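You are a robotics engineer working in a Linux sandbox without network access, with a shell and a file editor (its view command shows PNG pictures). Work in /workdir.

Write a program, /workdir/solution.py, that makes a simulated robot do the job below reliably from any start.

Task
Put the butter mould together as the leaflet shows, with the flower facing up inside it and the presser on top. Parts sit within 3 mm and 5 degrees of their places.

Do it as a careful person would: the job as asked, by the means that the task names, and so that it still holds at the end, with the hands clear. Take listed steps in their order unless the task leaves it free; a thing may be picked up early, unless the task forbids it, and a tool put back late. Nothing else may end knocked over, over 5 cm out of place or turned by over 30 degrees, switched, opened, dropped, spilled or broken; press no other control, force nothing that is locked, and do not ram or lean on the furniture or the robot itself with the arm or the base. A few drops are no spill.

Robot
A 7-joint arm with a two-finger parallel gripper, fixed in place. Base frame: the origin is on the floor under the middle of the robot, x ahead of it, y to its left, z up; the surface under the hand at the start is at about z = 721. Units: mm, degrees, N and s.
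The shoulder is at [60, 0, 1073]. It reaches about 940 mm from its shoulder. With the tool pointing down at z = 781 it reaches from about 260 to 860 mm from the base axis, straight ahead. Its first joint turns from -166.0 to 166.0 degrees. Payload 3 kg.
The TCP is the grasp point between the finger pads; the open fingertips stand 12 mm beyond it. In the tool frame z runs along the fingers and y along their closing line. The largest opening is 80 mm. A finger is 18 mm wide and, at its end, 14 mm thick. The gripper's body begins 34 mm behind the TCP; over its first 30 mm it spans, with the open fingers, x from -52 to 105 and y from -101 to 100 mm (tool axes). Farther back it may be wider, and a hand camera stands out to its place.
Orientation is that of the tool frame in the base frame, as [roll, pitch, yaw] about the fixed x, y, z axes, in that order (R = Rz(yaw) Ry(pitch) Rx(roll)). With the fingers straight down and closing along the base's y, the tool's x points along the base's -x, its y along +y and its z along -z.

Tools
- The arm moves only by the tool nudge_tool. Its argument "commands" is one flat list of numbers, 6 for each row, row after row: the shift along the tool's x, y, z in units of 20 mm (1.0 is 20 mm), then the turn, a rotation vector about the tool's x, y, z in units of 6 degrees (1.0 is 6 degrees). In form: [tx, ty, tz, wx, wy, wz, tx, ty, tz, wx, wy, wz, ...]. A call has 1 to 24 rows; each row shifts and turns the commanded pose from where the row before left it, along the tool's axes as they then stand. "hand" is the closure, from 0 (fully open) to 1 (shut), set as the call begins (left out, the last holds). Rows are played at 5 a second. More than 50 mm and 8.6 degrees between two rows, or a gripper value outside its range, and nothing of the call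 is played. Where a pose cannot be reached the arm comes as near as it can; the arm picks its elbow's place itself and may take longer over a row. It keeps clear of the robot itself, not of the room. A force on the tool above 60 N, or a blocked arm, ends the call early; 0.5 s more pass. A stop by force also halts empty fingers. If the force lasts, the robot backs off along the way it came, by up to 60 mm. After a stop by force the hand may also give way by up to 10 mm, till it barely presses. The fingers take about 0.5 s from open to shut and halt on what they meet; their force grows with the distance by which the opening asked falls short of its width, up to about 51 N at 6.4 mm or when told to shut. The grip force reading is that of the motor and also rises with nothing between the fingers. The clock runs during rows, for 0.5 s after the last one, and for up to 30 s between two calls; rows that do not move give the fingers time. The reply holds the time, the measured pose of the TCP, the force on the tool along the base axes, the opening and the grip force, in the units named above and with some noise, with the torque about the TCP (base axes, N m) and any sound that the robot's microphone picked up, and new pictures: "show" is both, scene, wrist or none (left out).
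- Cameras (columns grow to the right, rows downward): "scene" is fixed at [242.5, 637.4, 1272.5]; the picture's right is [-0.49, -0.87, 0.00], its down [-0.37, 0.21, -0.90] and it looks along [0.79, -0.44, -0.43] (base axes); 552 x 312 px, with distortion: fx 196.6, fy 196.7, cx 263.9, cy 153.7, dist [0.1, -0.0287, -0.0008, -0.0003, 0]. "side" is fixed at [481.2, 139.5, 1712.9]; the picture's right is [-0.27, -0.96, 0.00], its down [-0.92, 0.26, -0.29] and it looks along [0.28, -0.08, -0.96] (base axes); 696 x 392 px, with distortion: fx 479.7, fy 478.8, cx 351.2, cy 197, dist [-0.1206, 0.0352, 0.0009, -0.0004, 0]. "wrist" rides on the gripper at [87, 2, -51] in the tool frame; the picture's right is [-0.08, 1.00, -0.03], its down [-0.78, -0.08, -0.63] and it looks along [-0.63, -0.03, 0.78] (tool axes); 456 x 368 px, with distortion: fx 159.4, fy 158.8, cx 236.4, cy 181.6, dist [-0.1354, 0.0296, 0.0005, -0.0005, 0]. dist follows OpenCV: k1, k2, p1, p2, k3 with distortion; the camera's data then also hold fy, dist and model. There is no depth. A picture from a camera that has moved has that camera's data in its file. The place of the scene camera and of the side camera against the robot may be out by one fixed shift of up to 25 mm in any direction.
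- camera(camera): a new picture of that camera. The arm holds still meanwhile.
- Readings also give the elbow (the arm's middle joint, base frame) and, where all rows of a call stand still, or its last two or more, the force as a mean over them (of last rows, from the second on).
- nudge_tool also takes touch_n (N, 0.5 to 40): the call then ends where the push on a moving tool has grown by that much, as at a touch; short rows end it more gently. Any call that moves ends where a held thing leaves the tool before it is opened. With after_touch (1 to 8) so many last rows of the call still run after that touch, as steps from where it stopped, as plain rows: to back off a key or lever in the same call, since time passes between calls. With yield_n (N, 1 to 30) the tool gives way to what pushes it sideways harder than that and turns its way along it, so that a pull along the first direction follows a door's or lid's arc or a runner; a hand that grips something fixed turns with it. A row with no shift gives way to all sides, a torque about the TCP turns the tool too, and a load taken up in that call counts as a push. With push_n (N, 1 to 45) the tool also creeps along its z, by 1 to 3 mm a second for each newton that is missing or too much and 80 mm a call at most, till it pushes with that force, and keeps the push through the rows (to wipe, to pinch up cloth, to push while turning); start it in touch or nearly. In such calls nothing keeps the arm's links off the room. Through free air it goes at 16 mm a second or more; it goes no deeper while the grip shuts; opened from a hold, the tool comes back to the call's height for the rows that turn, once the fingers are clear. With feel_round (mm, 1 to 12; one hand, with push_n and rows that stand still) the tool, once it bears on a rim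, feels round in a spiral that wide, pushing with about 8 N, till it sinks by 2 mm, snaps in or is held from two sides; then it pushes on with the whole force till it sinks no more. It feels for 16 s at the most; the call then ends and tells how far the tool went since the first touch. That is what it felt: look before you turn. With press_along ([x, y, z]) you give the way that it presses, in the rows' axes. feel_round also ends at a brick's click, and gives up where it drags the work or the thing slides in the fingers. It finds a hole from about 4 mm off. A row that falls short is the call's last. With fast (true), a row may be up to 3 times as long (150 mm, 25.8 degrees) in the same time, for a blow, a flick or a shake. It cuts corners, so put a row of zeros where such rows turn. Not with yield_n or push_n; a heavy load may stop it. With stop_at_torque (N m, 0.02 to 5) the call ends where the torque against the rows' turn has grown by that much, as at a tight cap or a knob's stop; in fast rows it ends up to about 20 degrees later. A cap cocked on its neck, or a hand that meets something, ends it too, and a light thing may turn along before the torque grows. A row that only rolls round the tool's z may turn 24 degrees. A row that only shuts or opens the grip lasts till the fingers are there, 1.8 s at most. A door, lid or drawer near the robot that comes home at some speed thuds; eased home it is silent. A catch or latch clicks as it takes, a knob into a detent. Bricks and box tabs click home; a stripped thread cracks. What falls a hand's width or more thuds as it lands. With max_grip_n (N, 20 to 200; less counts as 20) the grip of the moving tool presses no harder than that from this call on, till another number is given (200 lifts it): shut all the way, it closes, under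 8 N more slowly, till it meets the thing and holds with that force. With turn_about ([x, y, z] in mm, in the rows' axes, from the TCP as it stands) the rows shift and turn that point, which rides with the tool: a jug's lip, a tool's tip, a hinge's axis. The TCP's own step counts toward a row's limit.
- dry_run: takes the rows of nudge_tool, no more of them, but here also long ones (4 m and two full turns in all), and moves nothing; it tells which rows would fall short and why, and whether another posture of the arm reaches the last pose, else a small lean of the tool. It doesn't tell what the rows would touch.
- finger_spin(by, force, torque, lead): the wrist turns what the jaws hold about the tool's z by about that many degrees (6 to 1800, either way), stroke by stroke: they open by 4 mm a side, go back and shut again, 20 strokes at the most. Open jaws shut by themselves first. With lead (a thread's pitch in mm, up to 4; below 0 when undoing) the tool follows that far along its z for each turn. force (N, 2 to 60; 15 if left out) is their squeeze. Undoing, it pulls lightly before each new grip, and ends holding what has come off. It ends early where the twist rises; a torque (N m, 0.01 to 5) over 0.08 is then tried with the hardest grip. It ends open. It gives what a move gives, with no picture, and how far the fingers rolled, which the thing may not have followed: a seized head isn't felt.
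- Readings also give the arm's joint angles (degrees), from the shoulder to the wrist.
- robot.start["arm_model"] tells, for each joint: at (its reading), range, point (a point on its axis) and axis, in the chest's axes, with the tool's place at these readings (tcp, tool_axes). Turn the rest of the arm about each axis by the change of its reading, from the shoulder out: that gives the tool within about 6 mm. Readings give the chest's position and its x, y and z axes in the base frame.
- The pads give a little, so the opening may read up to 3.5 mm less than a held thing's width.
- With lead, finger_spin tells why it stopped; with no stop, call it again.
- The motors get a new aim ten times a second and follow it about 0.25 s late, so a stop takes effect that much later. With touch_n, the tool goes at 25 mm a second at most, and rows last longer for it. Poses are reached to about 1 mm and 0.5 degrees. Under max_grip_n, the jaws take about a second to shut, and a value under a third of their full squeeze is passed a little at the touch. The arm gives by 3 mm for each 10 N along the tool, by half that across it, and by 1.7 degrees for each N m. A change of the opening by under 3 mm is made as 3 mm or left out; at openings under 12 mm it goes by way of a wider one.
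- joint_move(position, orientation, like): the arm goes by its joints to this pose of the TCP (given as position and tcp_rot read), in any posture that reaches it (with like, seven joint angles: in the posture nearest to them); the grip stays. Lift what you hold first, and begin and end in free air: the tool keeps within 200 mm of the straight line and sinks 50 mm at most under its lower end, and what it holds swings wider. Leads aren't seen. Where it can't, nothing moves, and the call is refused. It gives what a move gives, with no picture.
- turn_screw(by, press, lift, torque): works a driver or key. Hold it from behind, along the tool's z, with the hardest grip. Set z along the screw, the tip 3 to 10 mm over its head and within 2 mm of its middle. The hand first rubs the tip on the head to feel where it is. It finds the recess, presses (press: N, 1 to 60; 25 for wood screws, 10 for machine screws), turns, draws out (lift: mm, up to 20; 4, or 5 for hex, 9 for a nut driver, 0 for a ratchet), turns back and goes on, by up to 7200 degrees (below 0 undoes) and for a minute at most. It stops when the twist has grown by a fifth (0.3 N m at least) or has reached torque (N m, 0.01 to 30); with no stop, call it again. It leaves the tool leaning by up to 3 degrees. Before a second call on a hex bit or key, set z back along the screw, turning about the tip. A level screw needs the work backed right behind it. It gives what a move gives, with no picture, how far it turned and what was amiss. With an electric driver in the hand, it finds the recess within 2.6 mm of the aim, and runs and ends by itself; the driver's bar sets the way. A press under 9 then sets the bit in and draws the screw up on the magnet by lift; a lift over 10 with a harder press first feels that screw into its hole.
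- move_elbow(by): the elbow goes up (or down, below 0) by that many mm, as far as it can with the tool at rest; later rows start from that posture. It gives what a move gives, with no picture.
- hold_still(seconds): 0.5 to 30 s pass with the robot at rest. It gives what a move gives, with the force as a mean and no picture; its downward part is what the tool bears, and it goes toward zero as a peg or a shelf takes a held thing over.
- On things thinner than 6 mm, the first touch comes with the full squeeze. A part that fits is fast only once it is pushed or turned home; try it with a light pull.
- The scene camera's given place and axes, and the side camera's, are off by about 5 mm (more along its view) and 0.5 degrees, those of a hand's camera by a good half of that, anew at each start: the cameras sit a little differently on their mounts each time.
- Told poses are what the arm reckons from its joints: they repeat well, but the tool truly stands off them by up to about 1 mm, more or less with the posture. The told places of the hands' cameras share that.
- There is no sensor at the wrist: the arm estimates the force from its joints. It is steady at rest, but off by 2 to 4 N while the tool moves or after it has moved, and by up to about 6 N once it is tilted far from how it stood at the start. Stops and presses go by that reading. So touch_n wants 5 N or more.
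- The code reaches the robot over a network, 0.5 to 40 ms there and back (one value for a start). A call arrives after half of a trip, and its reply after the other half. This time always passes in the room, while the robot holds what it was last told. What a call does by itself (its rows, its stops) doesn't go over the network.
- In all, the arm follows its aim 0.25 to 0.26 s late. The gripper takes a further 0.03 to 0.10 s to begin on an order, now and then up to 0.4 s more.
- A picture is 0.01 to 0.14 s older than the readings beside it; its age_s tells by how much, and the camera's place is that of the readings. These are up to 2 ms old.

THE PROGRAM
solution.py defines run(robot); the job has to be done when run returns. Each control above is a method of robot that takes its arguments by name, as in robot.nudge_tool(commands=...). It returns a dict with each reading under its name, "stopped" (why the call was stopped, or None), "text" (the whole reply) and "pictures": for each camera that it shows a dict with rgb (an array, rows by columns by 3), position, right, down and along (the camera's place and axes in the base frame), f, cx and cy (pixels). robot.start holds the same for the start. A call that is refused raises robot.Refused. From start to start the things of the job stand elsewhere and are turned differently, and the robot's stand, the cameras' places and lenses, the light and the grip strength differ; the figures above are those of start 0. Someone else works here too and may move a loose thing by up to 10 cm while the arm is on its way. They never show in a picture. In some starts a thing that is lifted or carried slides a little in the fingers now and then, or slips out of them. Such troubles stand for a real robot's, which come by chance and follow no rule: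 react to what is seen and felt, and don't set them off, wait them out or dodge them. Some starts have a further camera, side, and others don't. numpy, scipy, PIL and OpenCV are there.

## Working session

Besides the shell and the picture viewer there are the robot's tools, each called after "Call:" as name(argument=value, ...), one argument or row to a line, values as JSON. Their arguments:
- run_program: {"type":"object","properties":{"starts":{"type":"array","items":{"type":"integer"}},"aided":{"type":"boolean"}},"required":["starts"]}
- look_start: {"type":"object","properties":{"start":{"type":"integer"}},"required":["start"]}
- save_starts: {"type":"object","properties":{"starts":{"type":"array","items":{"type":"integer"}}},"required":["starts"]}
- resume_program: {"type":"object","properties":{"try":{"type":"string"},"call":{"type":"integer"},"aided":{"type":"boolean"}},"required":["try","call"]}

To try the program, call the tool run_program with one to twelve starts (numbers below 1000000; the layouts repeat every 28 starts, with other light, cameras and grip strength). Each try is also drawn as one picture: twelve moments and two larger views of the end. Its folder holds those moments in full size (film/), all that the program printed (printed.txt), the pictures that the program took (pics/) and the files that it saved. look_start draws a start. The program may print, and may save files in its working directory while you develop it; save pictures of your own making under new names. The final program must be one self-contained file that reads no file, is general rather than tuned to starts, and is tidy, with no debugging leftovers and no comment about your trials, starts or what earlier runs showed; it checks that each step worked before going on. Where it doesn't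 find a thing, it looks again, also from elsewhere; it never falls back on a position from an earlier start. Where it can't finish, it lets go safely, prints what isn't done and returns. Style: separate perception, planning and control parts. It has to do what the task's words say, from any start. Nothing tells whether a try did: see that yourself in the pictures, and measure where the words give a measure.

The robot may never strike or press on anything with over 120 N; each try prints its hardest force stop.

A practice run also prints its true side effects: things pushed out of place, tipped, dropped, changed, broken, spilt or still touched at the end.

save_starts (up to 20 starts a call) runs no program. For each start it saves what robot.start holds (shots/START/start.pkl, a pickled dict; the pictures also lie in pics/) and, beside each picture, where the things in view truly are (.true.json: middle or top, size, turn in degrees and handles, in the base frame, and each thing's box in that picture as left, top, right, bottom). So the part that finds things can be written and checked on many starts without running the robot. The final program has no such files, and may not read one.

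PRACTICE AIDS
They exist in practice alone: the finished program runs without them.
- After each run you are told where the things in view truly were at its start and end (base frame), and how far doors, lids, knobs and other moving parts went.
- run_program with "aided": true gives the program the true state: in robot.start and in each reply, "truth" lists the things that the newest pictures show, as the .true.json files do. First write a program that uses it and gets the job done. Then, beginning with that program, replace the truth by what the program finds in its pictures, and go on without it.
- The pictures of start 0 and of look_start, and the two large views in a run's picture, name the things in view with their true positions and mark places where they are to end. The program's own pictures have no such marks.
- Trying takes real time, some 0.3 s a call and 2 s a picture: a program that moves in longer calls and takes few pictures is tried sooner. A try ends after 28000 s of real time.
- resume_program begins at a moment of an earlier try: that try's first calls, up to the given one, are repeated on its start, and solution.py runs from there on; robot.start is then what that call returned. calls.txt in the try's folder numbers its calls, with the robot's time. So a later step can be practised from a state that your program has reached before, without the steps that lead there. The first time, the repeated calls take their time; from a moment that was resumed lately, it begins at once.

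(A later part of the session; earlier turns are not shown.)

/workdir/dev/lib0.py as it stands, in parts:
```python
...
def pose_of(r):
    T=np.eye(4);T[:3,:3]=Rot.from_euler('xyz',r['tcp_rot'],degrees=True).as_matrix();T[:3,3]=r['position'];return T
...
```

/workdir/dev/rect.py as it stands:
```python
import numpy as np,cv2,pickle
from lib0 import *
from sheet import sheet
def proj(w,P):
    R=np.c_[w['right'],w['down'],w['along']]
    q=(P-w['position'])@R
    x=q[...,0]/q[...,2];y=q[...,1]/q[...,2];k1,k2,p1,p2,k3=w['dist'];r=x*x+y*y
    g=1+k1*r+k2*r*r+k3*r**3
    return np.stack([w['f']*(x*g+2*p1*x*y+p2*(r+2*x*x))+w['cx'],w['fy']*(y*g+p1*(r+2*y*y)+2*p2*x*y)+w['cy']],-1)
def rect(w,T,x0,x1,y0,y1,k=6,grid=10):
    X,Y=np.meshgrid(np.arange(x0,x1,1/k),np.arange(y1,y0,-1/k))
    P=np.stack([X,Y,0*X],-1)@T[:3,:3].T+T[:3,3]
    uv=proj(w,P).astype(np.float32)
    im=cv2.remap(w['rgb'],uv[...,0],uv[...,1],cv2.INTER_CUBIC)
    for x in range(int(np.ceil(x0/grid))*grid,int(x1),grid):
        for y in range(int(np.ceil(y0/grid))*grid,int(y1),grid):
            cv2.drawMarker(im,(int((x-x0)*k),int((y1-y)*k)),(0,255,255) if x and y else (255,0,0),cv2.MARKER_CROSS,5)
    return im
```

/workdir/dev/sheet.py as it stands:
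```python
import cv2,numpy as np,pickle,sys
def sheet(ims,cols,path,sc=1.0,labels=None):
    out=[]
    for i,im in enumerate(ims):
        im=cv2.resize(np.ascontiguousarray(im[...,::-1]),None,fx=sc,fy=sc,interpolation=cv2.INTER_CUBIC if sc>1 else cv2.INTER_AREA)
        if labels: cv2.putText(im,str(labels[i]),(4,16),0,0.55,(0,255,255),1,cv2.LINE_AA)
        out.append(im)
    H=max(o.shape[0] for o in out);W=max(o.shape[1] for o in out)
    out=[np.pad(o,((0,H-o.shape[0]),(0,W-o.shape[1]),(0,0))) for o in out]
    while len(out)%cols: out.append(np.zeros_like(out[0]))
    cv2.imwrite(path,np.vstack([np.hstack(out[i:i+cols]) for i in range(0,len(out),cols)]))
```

Call:
run_program(
  starts=[23],
  aided=true,
)

```text
start 23: the program ran to its end; ended at 99 s after 68 calls; force stops 0; side effects: none; picture: runs/005_start23/film.png
truly, at the start (base frame, mm): mould board middle [545.0, 344.0, 730.0], turned 107.0 degrees; mould side middle [556.0, 587.0, 758.0], turned 179.0 degrees; mould end middle [680.0, 154.0, 753.0], turned 55.0 degrees; mould yoke middle [553.0, 94.0, 740.0], turned 179.0 degrees; mould side middle [557.0, 647.0, 758.0], turned -1.0 degrees; mould end middle [646.0, 105.0, 753.0], turned 55.0 degrees; mould yoke middle [430.0, 98.0, 740.0], turned 168.0 degrees; flower plate middle [722.0, 411.0, 727.0], turned -62.0 degrees; butter presser middle [733.0, 230.0, 760.0], turned -116.0 degrees; short drying stand middle [663.0, 129.0, 728.0], turned -125.0 degrees
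truly, at the end (base frame, mm): mould board middle [545.0, 344.0, 730.0], turned 107.0 degrees; mould side middle [556.0, 587.0, 758.0], turned 179.0 degrees; mould end middle [680.0, 154.0, 753.0], turned 55.0 degrees; mould yoke middle [553.0, 94.0, 740.0], turned 179.0 degrees; mould side middle [557.0, 647.0, 758.0], turned -1.0 degrees; mould end middle [646.0, 105.0, 753.0], turned 55.0 degrees; mould yoke middle [430.0, 98.0, 740.0], turned 168.0 degrees; flower plate middle [722.0, 411.0, 727.0], turned -62.0 degrees; butter presser middle [733.0, 230.0, 760.0], turned -116.0 degrees
] [-0.02  0.09  0.25] F [0.9, -1.0, -1.0] gap 80.0 None [22.0, 53.0, -8.1, 64.1, 7.4, 70.3, 36.6]
presser t 58.8 err [ 0.09 -0.39 -0.2 ] [0.09 0.1  0.01] F [0.1, -0.1, -0.3] gap 80.0 None [59.2, 38.9, -36.8, 109.0, -22.9, 24.6, 76.0]
presser t 61.0 err [0.17 0.27 0.76] [-0.14 -0.19 -0.11] F [0.0, -1.5, -1.1] gap 80.0 None [18.9, 30.1, -0.7, 114.5, -19.0, 11.2, 14.8]
presser t 63.0 err [-0.22  0.34  0.22] [-0.12  0.19 -0.18] F [-0.7, -0.4, -1.1] gap 80.0 None [-28.6, 41.7, 44.3, 113.9, -18.2, 14.8, -46.8]
presser t 67.4 err [ 0.57 -0.37 -0.44] [0.01 0.16 0.41] F [0.5, -0.6, -0.7] gap 80.0 None [50.0, 53.0, -34.1, 75.3, 3.4, 65.0, 93.5]
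plate t 70.9 err [-0.44 -0.8  -0.59] [ 0.02 -0.17 -0.23] F [-0.1, -1.3, -0.9] gap 80.0 None [35.0, 64.3, -3.5, 52.8, -2.0, 58.7, 3.2]
plate t 72.4 err [-0.35  0.98  0.23] [ 0.2   0.21 -0.06] F [2.1, -1.7, -0.7] gap 80.0 None [39.9, 45.5, -8.3, 94.1, -5.8, 17.2, 10.3]
plate t 74.5 err [-0.07 -0.7  -0.02] [-0.14 -0.07  0.04] F [-0.2, -1.4, -1.3] gap 80.0 None [51.5, 57.6, -23.5, 71.8, 1.4, 45.5, 53.3]
plate t 76.7 err [0.32 0.34 0.09] [ 0.15  0.04 -0.02] F [0.0, 0.0, -0.8] gap 80.0 None [40.9, 74.2, -23.0, 34.9, 13.3, 78.2, 88.9]
ov t 79.8 err [0.01 0.29 0.01] [ 0.23 -0.08 -0.05] F [-0.4, -1.3, 0.1] gap 80.0 None [44.4, 22.8, -18.6, 100.5, -0.4, 38.9, 6.1]
leaf t 81.7 err [-0.52  0.36 -0.59] [-0.2   0.22  0.16] F [-0.3, 0.7, -1.9] gap 80.0 None [38.9, 57.1, -21.1, 71.8, 2.5, 22.0, 19.1]
leaf t 83.2 err [ 0.38 -0.08 -0.09] [-0.07 -0.01 -0.06] F [0.2, -0.6, -1.0] gap 80.0 None [43.9, 67.9, -23.4, 51.1, 1.0, 34.2, 28.6]
leaf t 84.3 err [ 11.56 -79.4   -0.59] [ 0.03 -0.01 -0.06] F [1.6, -0.6, -0.6] gap 80.0 None [41.6, 79.8, -23.1, 27.5, 0.5, 46.1, 31.6]
leaf t 86.1 err [ 0.02 -0.31  0.51] [-0.07 -0.01 -0.06] F [0.4, -0.9, -0.3] gap 80.0 None [33.9, 67.2, -19.8, 38.0, 2.5, 44.7, 18.8]
 t 89.3 err [-0.2  0.7 -0.7] [-0.   0.1  0.1] F [-0.1, -0.2, -1.3] gap 80.0 None [48.1, -0.6, -19.5, 127.4, -0.2, 53.2, 18.9]
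{'scene': array([  65.1,  633.9, 1426.7]), 'wrist': array([ 344.5,  203.8, 1084.4]), 'side': array([ 364. ,  488.5, 1729.7])}
hand t 93.4 err [-1.6 -0.9  0.7] [-0.   -0.1   0.11] F [-1.1, -0.8, -0.8] gap 80.0 None [-34.2, -5.0, 54.4, 111.3, -36.2, -17.3, 38.3]
hand t 96.3 err [ 1.5  1.1 -0.3] [ 0.2   0.13 -0.39] F [-1.3, -0.8, -0.6] gap 80.0 None [-63.8, -9.4, 77.7, 105.6, -57.0, -20.0, -26.9]
hand t 99.2 err [-0.8 -0.5 -0.1] [ 0.15 -0.16  0.22] F [-2.7, 1.3, 0.8] gap 80.0 None [-69.2, -12.8, 79.4, 102.4, -67.2, -22.7, -101.7]
```

```bash
cd /workdir; cat runs/005*/printed.txt | cut -c1-260 | grep -v '^chest\|^elbow\|^joint' | sed 's/  */ /g'
```

```text
arrive [ 0.4 0.2 0.1 -0.01 0.32 -0. ]
 still [-0.1 -0.1 -0.1 0.06 0.13 -0.2 ]
 fix [ 0. -0.1 -0.1 0.06 0.13 0.4 ] cmd [-0.1 -0.2 -0.2 0.12 0.26 0.2 ]
 fix [-0.1 -0.1 -0.1 -0.34 -0.23 -0.2 ] cmd [-0.2 -0.3 -0.3 -0.22 0.03 -0. ]
 fix [ 0.1 0.4 -0.2 0.06 0.13 -0.1 ] cmd [-0.1 0.1 -0.5 -0.16 0.15 -0.1 ]
 fix [ 0.1 0.4 -0.1 0.06 0.13 -0.2 ] cmd [ 0. 0.5 -0.6 -0.1 0.28 -0.3 ]
 fix [ 0.1 0.3 0.1 0.42 -0.27 0.3 ] cmd [ 0.1 0.8 -0.5 0.32 0.01 0. ]
 down 3 {} [ 0.1 0.1 0. 0.42 -0.27 0.3 ] [0.3, -0.3, -0.2] 7.1
 down 3 {} [ 0. 0.5 0.6 0.42 -0.27 0.3 ] [0.3, -0.2, -0.8] 8.0
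 down 10 {} [-0.2 0.1 0.5 0.42 -0.27 0.3 ] [1.2, -0.3, -0.5] 9.5
 down 10 {'touch_n': 6} [-0.3 0. 0.2 0.42 -0.27 0.3 ] [2.0, -1.6, -0.8] 11.0
 down 3 {'touch_n': 6} [-0.2 -0.1 0.5 0.42 -0.27 0.3 ] [1.2, -1.6, -0.8] 12.1
 down 15 {} [-0.1 -0.1 0. 0.42 -0.27 0.3 ] [1.3, -0.6, 0.6] 13.2
arrive [-0.1 0.7 -0.6 -0.2 0.03 0.2 ]
 still [ 0.1 0.1 -0.4 -0.23 -0.16 -0.1 ]
 fix [ 0. 0.2 -0.5 0.15 0.28 -0.1 ] cmd [ 0.1 0.3 -0.9 -0.08 0.12 -0.2 ]
 fix [ 0. 0.6 0.2 -0.23 -0.16 0.4 ] cmd [ 0.1 0.9 -0.7 -0.31 -0.05 0.2 ]
 fix [ 0.2 -0.1 0.5 0.27 0.36 -0.3 ] cmd [ 0.3 0.8 -0.2 -0.04 0.31 -0.1 ]
 fix [ 0. -0.4 0. 0.23 -0.45 0.2 ] cmd [ 0.3 0.4 -0.2 0.18 -0.13 0.1 ]
 fix [-0.1 -0.2 -0.4 -0.1 0.02 0.2 ] cmd [ 0.2 0.2 -0.6 0.08 -0.12 0.3 ]
 down 3 {} [ 0.1 -0.2 -0.2 -0.1 0.02 0.2 ] [0.5, -0.8, 0.0] 20.9
 down 3 {} [ 0.2 -0.2 0.4 -0.1 0.02 0.2 ] [0.6, -0.8, 0.4] 21.8
 down 10 {} [ 0.1 0. -0.3 -0.1 0.02 0.2 ] [0.1, -0.2, -0.4] 23.3
 down 10 {'touch_n': 6} [ 0.4 0.1 -0.4 -0.1 0.02 0.2 ] [-0.4, 0.3, -0.2] 24.8
 down 3 {'touch_n': 6} [-0.2 -0.5 -0.6 -0.1 0.02 0.2 ] [0.7, 0.7, 1.9] 25.9
 down 15 {} [ 0. -0.4 -0.1 -0.1 0.02 0.2 ] [1.4, -0.5, -0.5] 27.0
arrive [ 0.2 0.1 -0.1 0.26 -0.15 -0.2 ]
 still [ 0.3 0.2 -0.3 0.31 -0.06 0.1 ]
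 fix [-0.9 0.3 -0.3 -0.41 -0.11 0.1 ] cmd [-0.6 0.5 -0.6 -0.1 -0.17 0.2 ]
 fix [ 0.7 0.1 -0.5 -0.07 0.27 0. ] cmd [ 0.1 0.6 -1.1 -0.17 0.1 0.2 ]
 fix [-0.2 -0.4 0.5 0.31 -0.06 -0.4 ] cmd [-0.1 0.2 -0.6 0.14 0.03 -0.2 ]
 fix [-0.2 -0.3 0.5 0.31 -0.06 0.1 ] cmd [-0.3 -0.1 -0.1 0.45 -0.03 -0.1 ]
 fix [ 0.6 0.3 -0.5 -0.41 -0.11 0.1 ] cmd [ 0.3 0.2 -0.6 0.04 -0.14 -0. ]
 down 3 {} [ 0.1 1. -1. -0.41 -0.11 0.1 ] [0.2, -1.4, -0.9] 35.8
 down 3 {} [ 0.6 0.2 -1. -0.41 -0.11 0.1 ] [0.5, -1.9, -0.5] 36.7
 down 10 {} [ 0.1 1. -0.5 -0.41 -0.11 0.1 ] [1.7, -0.5, 0.7] 38.2
 down 10 {'touch_n': 6} [ 0.2 0.7 -0.6 -0.41 -0.11 0.1 ] [0.0, -0.2, -0.3] 39.8
 down 3 {'touch_n': 6} [ 0.2 0.9 -1. -0.41 -0.11 0.1 ] [0.3, 0.6, -1.0] 40.9
 down 15 {} [ 0.1 0. -0.4 -0.41 -0.11 0.1 ] [-0.1, -1.1, 0.1] 42.0
[ 0.2 -0.4 -0.1 0.13 -0.18 0.1 ]
time: 48.7
position: [470.5, 230.3, 731.3]
tcp_rot: [179.9, 0.2, -169.9]
ft_force: [0.3, -0.2, 0.2]
wrist_torque: [0.0, 0.01, 0.05]
finger_gap: 0.0
gripper_force: 35.8
stopped in row 14: the force on the tool changed by as much as was asked; the commanded pose now lies on the row's line, as far along as the tool got
time: 49.8
position: [470.5, 230.3, 731.3]
tcp_rot: [179.9, 0.2, -169.9]
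ft_force: [0.5, 0.0, -0.3]
mean force: [0.41, -0.05, -0.07]
wrist_torque: [-0.02, 0.02, 0.05]
finger_gap: 0.0
gripper_force: 36.3
[470.0, 229.6, 741.3] [0.2, -1.2, -0.6]
[470.0, 230.1, 731.1] [-0.1, 0.4, 0.3] stopped in row 4: the force on the tool changed by as much as was asked; the commanded pose now lies on the row's line, as far along as the tool got
[469.9, 229.6, 740.5] [0.0, -0.6, -0.5]
 t 54.6 err [0.4 0.6 0.6] [ 0.1 0.1 -0.1] F [0.0, 0.5, -0.6] gap 80.0 None [31.5, 6.6, -2.9, 131.4, 0.4, 42.1, 18.3]
presser t 56.7 err [ 0.36 -0.89 -0.27] [-0.02 0.09 0.25] F [0.9, -1.0, -1.0] gap 80.0 None [22.0, 53.0, -8.1, 64.1, 7.4, 70.3, 36.6]
presser t 58.8 err [ 0.09 -0.39 -0.2 ] [0.09 0.1 0.01] F [0.1, -0.1, -0.3] gap 80.0 None [59.2, 38.9, -36.8, 109.0, -22.9, 24.6, 76.0]
presser t 61.0 err [0.17 0.27 0.76] [-0.14 -0.19 -0.11] F [0.0, -1.5, -1.1] gap 80.0 None [18.9, 30.1, -0.7, 114.5, -19.0, 11.2, 14.8]
presser t 63.0 err [-0.22 0.34 0.22] [-0.12 0.19 -0.18] F [-0.7, -0.4, -1.1] gap 80.0 None [-28.6, 41.7, 44.3, 113.9, -18.2, 14.8, -46.8]
presser t 67.4 err [ 0.57 -0.37 -0.44] [0.01 0.16 0.41] F [0.5, -0.6, -0.7] gap 80.0 None [50.0, 53.0, -34.1, 75.3, 3.4, 65.0, 93.5]
plate t 70.9 err [-0.44 -0.8 -0.59] [ 0.02 -0.17 -0.23] F [-0.1, -1.3, -0.9] gap 80.0 None [35.0, 64.3, -3.5, 52.8, -2.0, 58.7, 3.2]
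plate t 72.4 err [-0.35 0.98 0.23] [ 0.2 0.21 -0.06] F [2.1, -1.7, -0.7] gap 80.0 None [39.9, 45.5, -8.3, 94.1, -5.8, 17.2, 10.3]
plate t 74.5 err [-0.07 -0.7 -0.02] [-0.14 -0.07 0.04] F [-0.2, -1.4, -1.3] gap 80.0 None [51.5, 57.6, -23.5, 71.8, 1.4, 45.5, 53.3]
plate t 76.7 err [0.32 0.34 0.09] [ 0.15 0.04 -0.02] F [0.0, 0.0, -0.8] gap 80.0 None [40.9, 74.2, -23.0, 34.9, 13.3, 78.2, 88.9]
ov t 79.8 err [0.01 0.29 0.01] [ 0.23 -0.08 -0.05] F [-0.4, -1.3, 0.1] gap 80.0 None [44.4, 22.8, -18.6, 100.5, -0.4, 38.9, 6.1]
leaf t 81.7 err [-0.52 0.36 -0.59] [-0.2 0.22 0.16] F [-0.3, 0.7, -1.9] gap 80.0 None [38.9, 57.1, -21.1, 71.8, 2.5, 22.0, 19.1]
leaf t 83.2 err [ 0.38 -0.08 -0.09] [-0.07 -0.01 -0.06] F [0.2, -0.6, -1.0] gap 80.0 None [43.9, 67.9, -23.4, 51.1, 1.0, 34.2, 28.6]
leaf t 84.3 err [ 11.56 -79.4 -0.59] [ 0.03 -0.01 -0.06] F [1.6, -0.6, -0.6] gap 80.0 None [41.6, 79.8, -23.1, 27.5, 0.5, 46.1, 31.6]
leaf t 86.1 err [ 0.02 -0.31 0.51] [-0.07 -0.01 -0.06] F [0.4, -0.9, -0.3] gap 80.0 None [33.9, 67.2, -19.8, 38.0, 2.5, 44.7, 18.8]
 t 89.3 err [-0.2 0.7 -0.7] [-0. 0.1 0.1] F [-0.1, -0.2, -1.3] gap 80.0 None [48.1, -0.6, -19.5, 127.4, -0.2, 53.2, 18.9]
{'scene': array([ 65.1, 633.9, 1426.7]), 'wrist': array([ 344.5, 203.8, 1084.4]), 'side': array([ 364. , 488.5, 1729.7])}
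hand t 93.4 err [-1.6 -0.9 0.7] [-0. -0.1 0.11] F [-1.1, -0.8, -0.8] gap 80.0 None [-34.2, -5.0, 54.4, 111.3, -36.2, -17.3, 38.3]
hand t 96.3 err [ 1.5 1.1 -0.3] [ 0.2 0.13 -0.39] F [-1.3, -0.8, -0.6] gap 80.0 None [-63.8, -9.4, 77.7, 105.6, -57.0, -20.0, -26.9]
hand t 99.2 err [-0.8 -0.5 -0.1] [ 0.15 -0.16 0.22] F [-2.7, 1.3, 0.8] gap 80.0 None [-69.2, -12.8, 79.4, 102.4, -67.2, -22.7, -101.7]
```

```bash
cd /workdir/dev; python3 -c "
from rect import *
L=pickle.load(open('../runs/005_start23/log.pkl','rb'))
P=None
for r in L[:42]:
    T=pose_of(r)
    if P is not None: print(r['position'],r['tcp_rot'],'d',T[:3,3]-P[:3,3],'dtool',P[:3,:3].T@(T[:3,3]-P[:3,3]),'drot',Rot.from_matrix(T[:3,:3]@P[:3,:3].T).as_rotvec(degrees=True))
    P=T
W=lambda i:L[i]['pictures']['wrist']
I=[i for i,r in enumerate(L) if r.get('tag') in('presser','plate','leaf')];print(I)
S=[r['pictures']['side']['rgb'] for r in L[1:] if 'side' in r['pictures']]
sheet([W(i)['rgb'][::-1,::-1] for i in [I[1],I[3],I[5],I[8],I[9],I[10],I[11],I[12]]],4,'../v/b.png',1.1)
sheet(S,3,'../v/a.png',0.95)
"
```

```text
[600.4, 200.2, 889.1] [179.9, -0.3, -160.0] d [ 162.9   -9.3 -143.7] dtool [-162.9   -9.3  143.7] drot [ 0.05  0.31 20.  ]
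[599.9, 199.9, 888.9] [179.9, -0.1, -160.2] d [-0.5 -0.3 -0.2] dtool [ 0.57 -0.11  0.2 ] drot [ 0.07 -0.19 -0.2 ]
[600.0, 199.9, 888.9] [179.9, -0.1, -159.6] d [0.1 0.  0. ] dtool [-0.09 -0.03 -0.  ] drot [ 0.  -0.   0.6]
[599.9, 199.9, 888.9] [-179.6, 0.1, -160.2] d [-0.1  0.   0. ] dtool [0.09 0.03 0.  ] drot [-0.4  -0.36 -0.6 ]
[600.1, 200.4, 888.8] [179.9, -0.1, -160.1] d [ 0.2  0.5 -0.1] dtool [-0.36  0.4   0.1 ] drot [0.4  0.36 0.1 ]
[600.1, 200.4, 888.9] [179.9, -0.1, -160.2] d [0.  0.  0.1] dtool [ 0.   0.  -0.1] drot [ 0.   0.  -0.1]
[600.1, 200.3, 889.1] [179.7, 0.4, -159.7] d [ 0.  -0.1  0.2] dtool [ 0.03 -0.09 -0.2 ] drot [ 0.36 -0.4   0.5 ]
[600.1, 200.1, 886.0] [179.7, 0.4, -159.7] d [ 0.  -0.2 -3.1] dtool [ 0.09 -0.2   3.1 ] drot [0. 0. 0.]
[600.0, 200.5, 883.6] [179.7, 0.4, -159.7] d [-0.1  0.4 -2.4] dtool [-0.03  0.4   2.4 ] drot [0. 0. 0.]
[599.8, 200.1, 873.5] [179.7, 0.4, -159.7] d [ -0.2  -0.4 -10.1] dtool [ 0.4  -0.36 10.1 ] drot [0. 0. 0.]
[599.7, 200.0, 863.2] [179.7, 0.4, -159.7] d [ -0.1  -0.1 -10.3] dtool [ 0.2  -0.11 10.3 ] drot [0. 0. 0.]
[599.8, 199.9, 860.5] [179.7, 0.4, -159.7] d [ 0.1 -0.1 -2.7] dtool [-0.04 -0.14  2.7 ] drot [0. 0. 0.]
[599.9, 199.9, 845.0] [179.7, 0.4, -159.7] d [  0.1   0.  -15.5] dtool [ 0.01 -0.12 15.5 ] drot [0. 0. 0.]
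[699.9, 100.7, 868.4] [-180.0, -0.2, -99.8] d [100.  -99.2  23.4] dtool [ -59.53 -127.61  -23.65] drot [-0.68  0.16 59.9 ]
[700.1, 100.1, 868.6] [-179.8, -0.2, -100.1] d [ 0.2 -0.6  0.2] dtool [ 0.56 -0.3  -0.2 ] drot [-0.03 -0.2  -0.3 ]
[700.0, 100.2, 868.5] [179.7, 0.1, -100.1] d [-0.1  0.1 -0.1] dtool [-0.08  0.12  0.1 ] drot [ 0.38  0.44 -0.  ]
[700.0, 100.6, 869.2] [-179.8, -0.2, -99.6] d [0.  0.4 0.7] dtool [-0.4   0.07 -0.7 ] drot [-0.38 -0.44  0.5 ]
[700.2, 99.9, 869.5] [179.6, 0.2, -100.3] d [ 0.2 -0.7  0.3] dtool [ 0.66 -0.31 -0.3 ] drot [ 0.5   0.52 -0.7 ]
[700.0, 99.6, 869.0] [-179.6, 0.3, -99.8] d [-0.2 -0.3 -0.5] dtool [0.33 0.14 0.5 ] drot [-0.04 -0.81  0.5 ]
[699.9, 99.8, 868.6] [180.0, -0.1, -99.8] d [-0.1  0.2 -0.4] dtool [-0.18  0.14  0.4 ] drot [-0.33  0.46  0.  ]
[700.1, 99.8, 865.8] [180.0, -0.1, -99.8] d [ 0.2  0.  -2.8] dtool [-0.04 -0.2   2.8 ] drot [0. 0. 0.]
[700.2, 99.8, 863.4] [180.0, -0.1, -99.8] d [ 0.1  0.  -2.4] dtool [-0.02 -0.1   2.4 ] drot [0. 0. 0.]
[700.1, 100.0, 852.7] [180.0, -0.1, -99.8] d [ -0.1   0.2 -10.7] dtool [-0.2   0.13 10.7 ] drot [0. 0. 0.]
[700.4, 100.1, 842.6] [180.0, -0.1, -99.8] d [  0.3   0.1 -10.1] dtool [-0.17 -0.28 10.1 ] drot [0. 0. 0.]
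[699.8, 99.5, 839.4] [180.0, -0.1, -99.8] d [-0.6 -0.6 -3.2] dtool [0.69 0.49 3.2 ] drot [0. 0. 0.]
[700.0, 99.6, 824.9] [180.0, -0.1, -99.8] d [  0.2   0.1 -14.5] dtool [-0.16 -0.18 14.5 ] drot [0. 0. 0.]
[520.2, 300.1, 868.9] [179.7, 0.0, 149.8] d [-179.8  200.5   44. ] dtool [-166.89  211.3   -44.29] drot [   0.37    0.04 -110.4 ]
[520.3, 300.2, 868.7] [179.7, -0.1, 150.1] d [ 0.1  0.1 -0.2] dtool [-0.04  0.14  0.2 ] drot [0.05 0.09 0.3 ]
[519.1, 300.3, 868.7] [-179.7, 0.3, 150.1] d [-1.2  0.1  0. ] dtool [ 1.09 -0.51 -0.  ] drot [-0.72 -0.05 -0.  ]
[520.7, 300.1, 868.5] [-179.8, -0.2, 150.0] d [ 1.6 -0.2 -0.2] dtool [-1.49  0.63  0.2 ] drot [ 0.34  0.38 -0.1 ]
[519.8, 299.6, 869.5] [179.7, -0.1, 149.6] d [-0.9 -0.5  1. ] dtool [ 0.53 -0.89 -1.  ] drot [ 0.38 -0.34 -0.4 ]
[519.8, 299.7, 869.5] [179.7, -0.1, 150.1] d [0.  0.1 0. ] dtool [0.05 0.09 0.  ] drot [-0.   0.   0.5]
[520.6, 300.3, 868.5] [-179.7, 0.3, 150.1] d [ 0.8  0.6 -1. ] dtool [-0.4   0.91  1.  ] drot [-0.72 -0.05 -0.  ]
[520.1, 301.0, 865.0] [-179.7, 0.3, 150.1] d [-0.5  0.7 -3.5] dtool [0.8  0.38 3.49] drot [0. 0. 0.]
[520.6, 300.2, 862.0] [-179.7, 0.3, 150.1] d [ 0.5 -0.8 -3. ] dtool [-0.82 -0.43  3.01] drot [0. 0. 0.]
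[520.1, 301.0, 852.5] [-179.7, 0.3, 150.1] d [-0.5  0.8 -9.5] dtool [0.88 0.49 9.49] drot [0. 0. 0.]
[520.2, 300.7, 842.4] [-179.7, 0.3, 150.1] d [  0.1  -0.3 -10.1] dtool [-0.18 -0.16 10.1 ] drot [0. 0. 0.]
[520.2, 300.9, 839.0] [-179.7, 0.3, 150.1] d [ 0.   0.2 -3.4] dtool [0.12 0.19 3.4 ] drot [0. 0. 0.]
[520.1, 300.0, 824.6] [-179.7, 0.3, 150.1] d [ -0.1  -0.9 -14.4] dtool [-0.29 -0.75 14.41] drot [0. 0. 0.]
[519.3, 249.9, 868.1] [179.8, 0.2, -169.6] d [ -0.8 -50.1  43.5] dtool [-24.51 -44.06 -43.14] drot [ 0.52  0.01 40.3 ]
[470.2, 229.6, 748.9] [179.9, 0.2, -169.9] d [ -49.1  -20.3 -119.2] dtool [ 52.37 -11.52 118.98] drot [-0.1  -0.02 -0.3 ]
[48, 49, 50, 51, 52, 53, 54, 55, 56, 58, 59, 60, 61]
```

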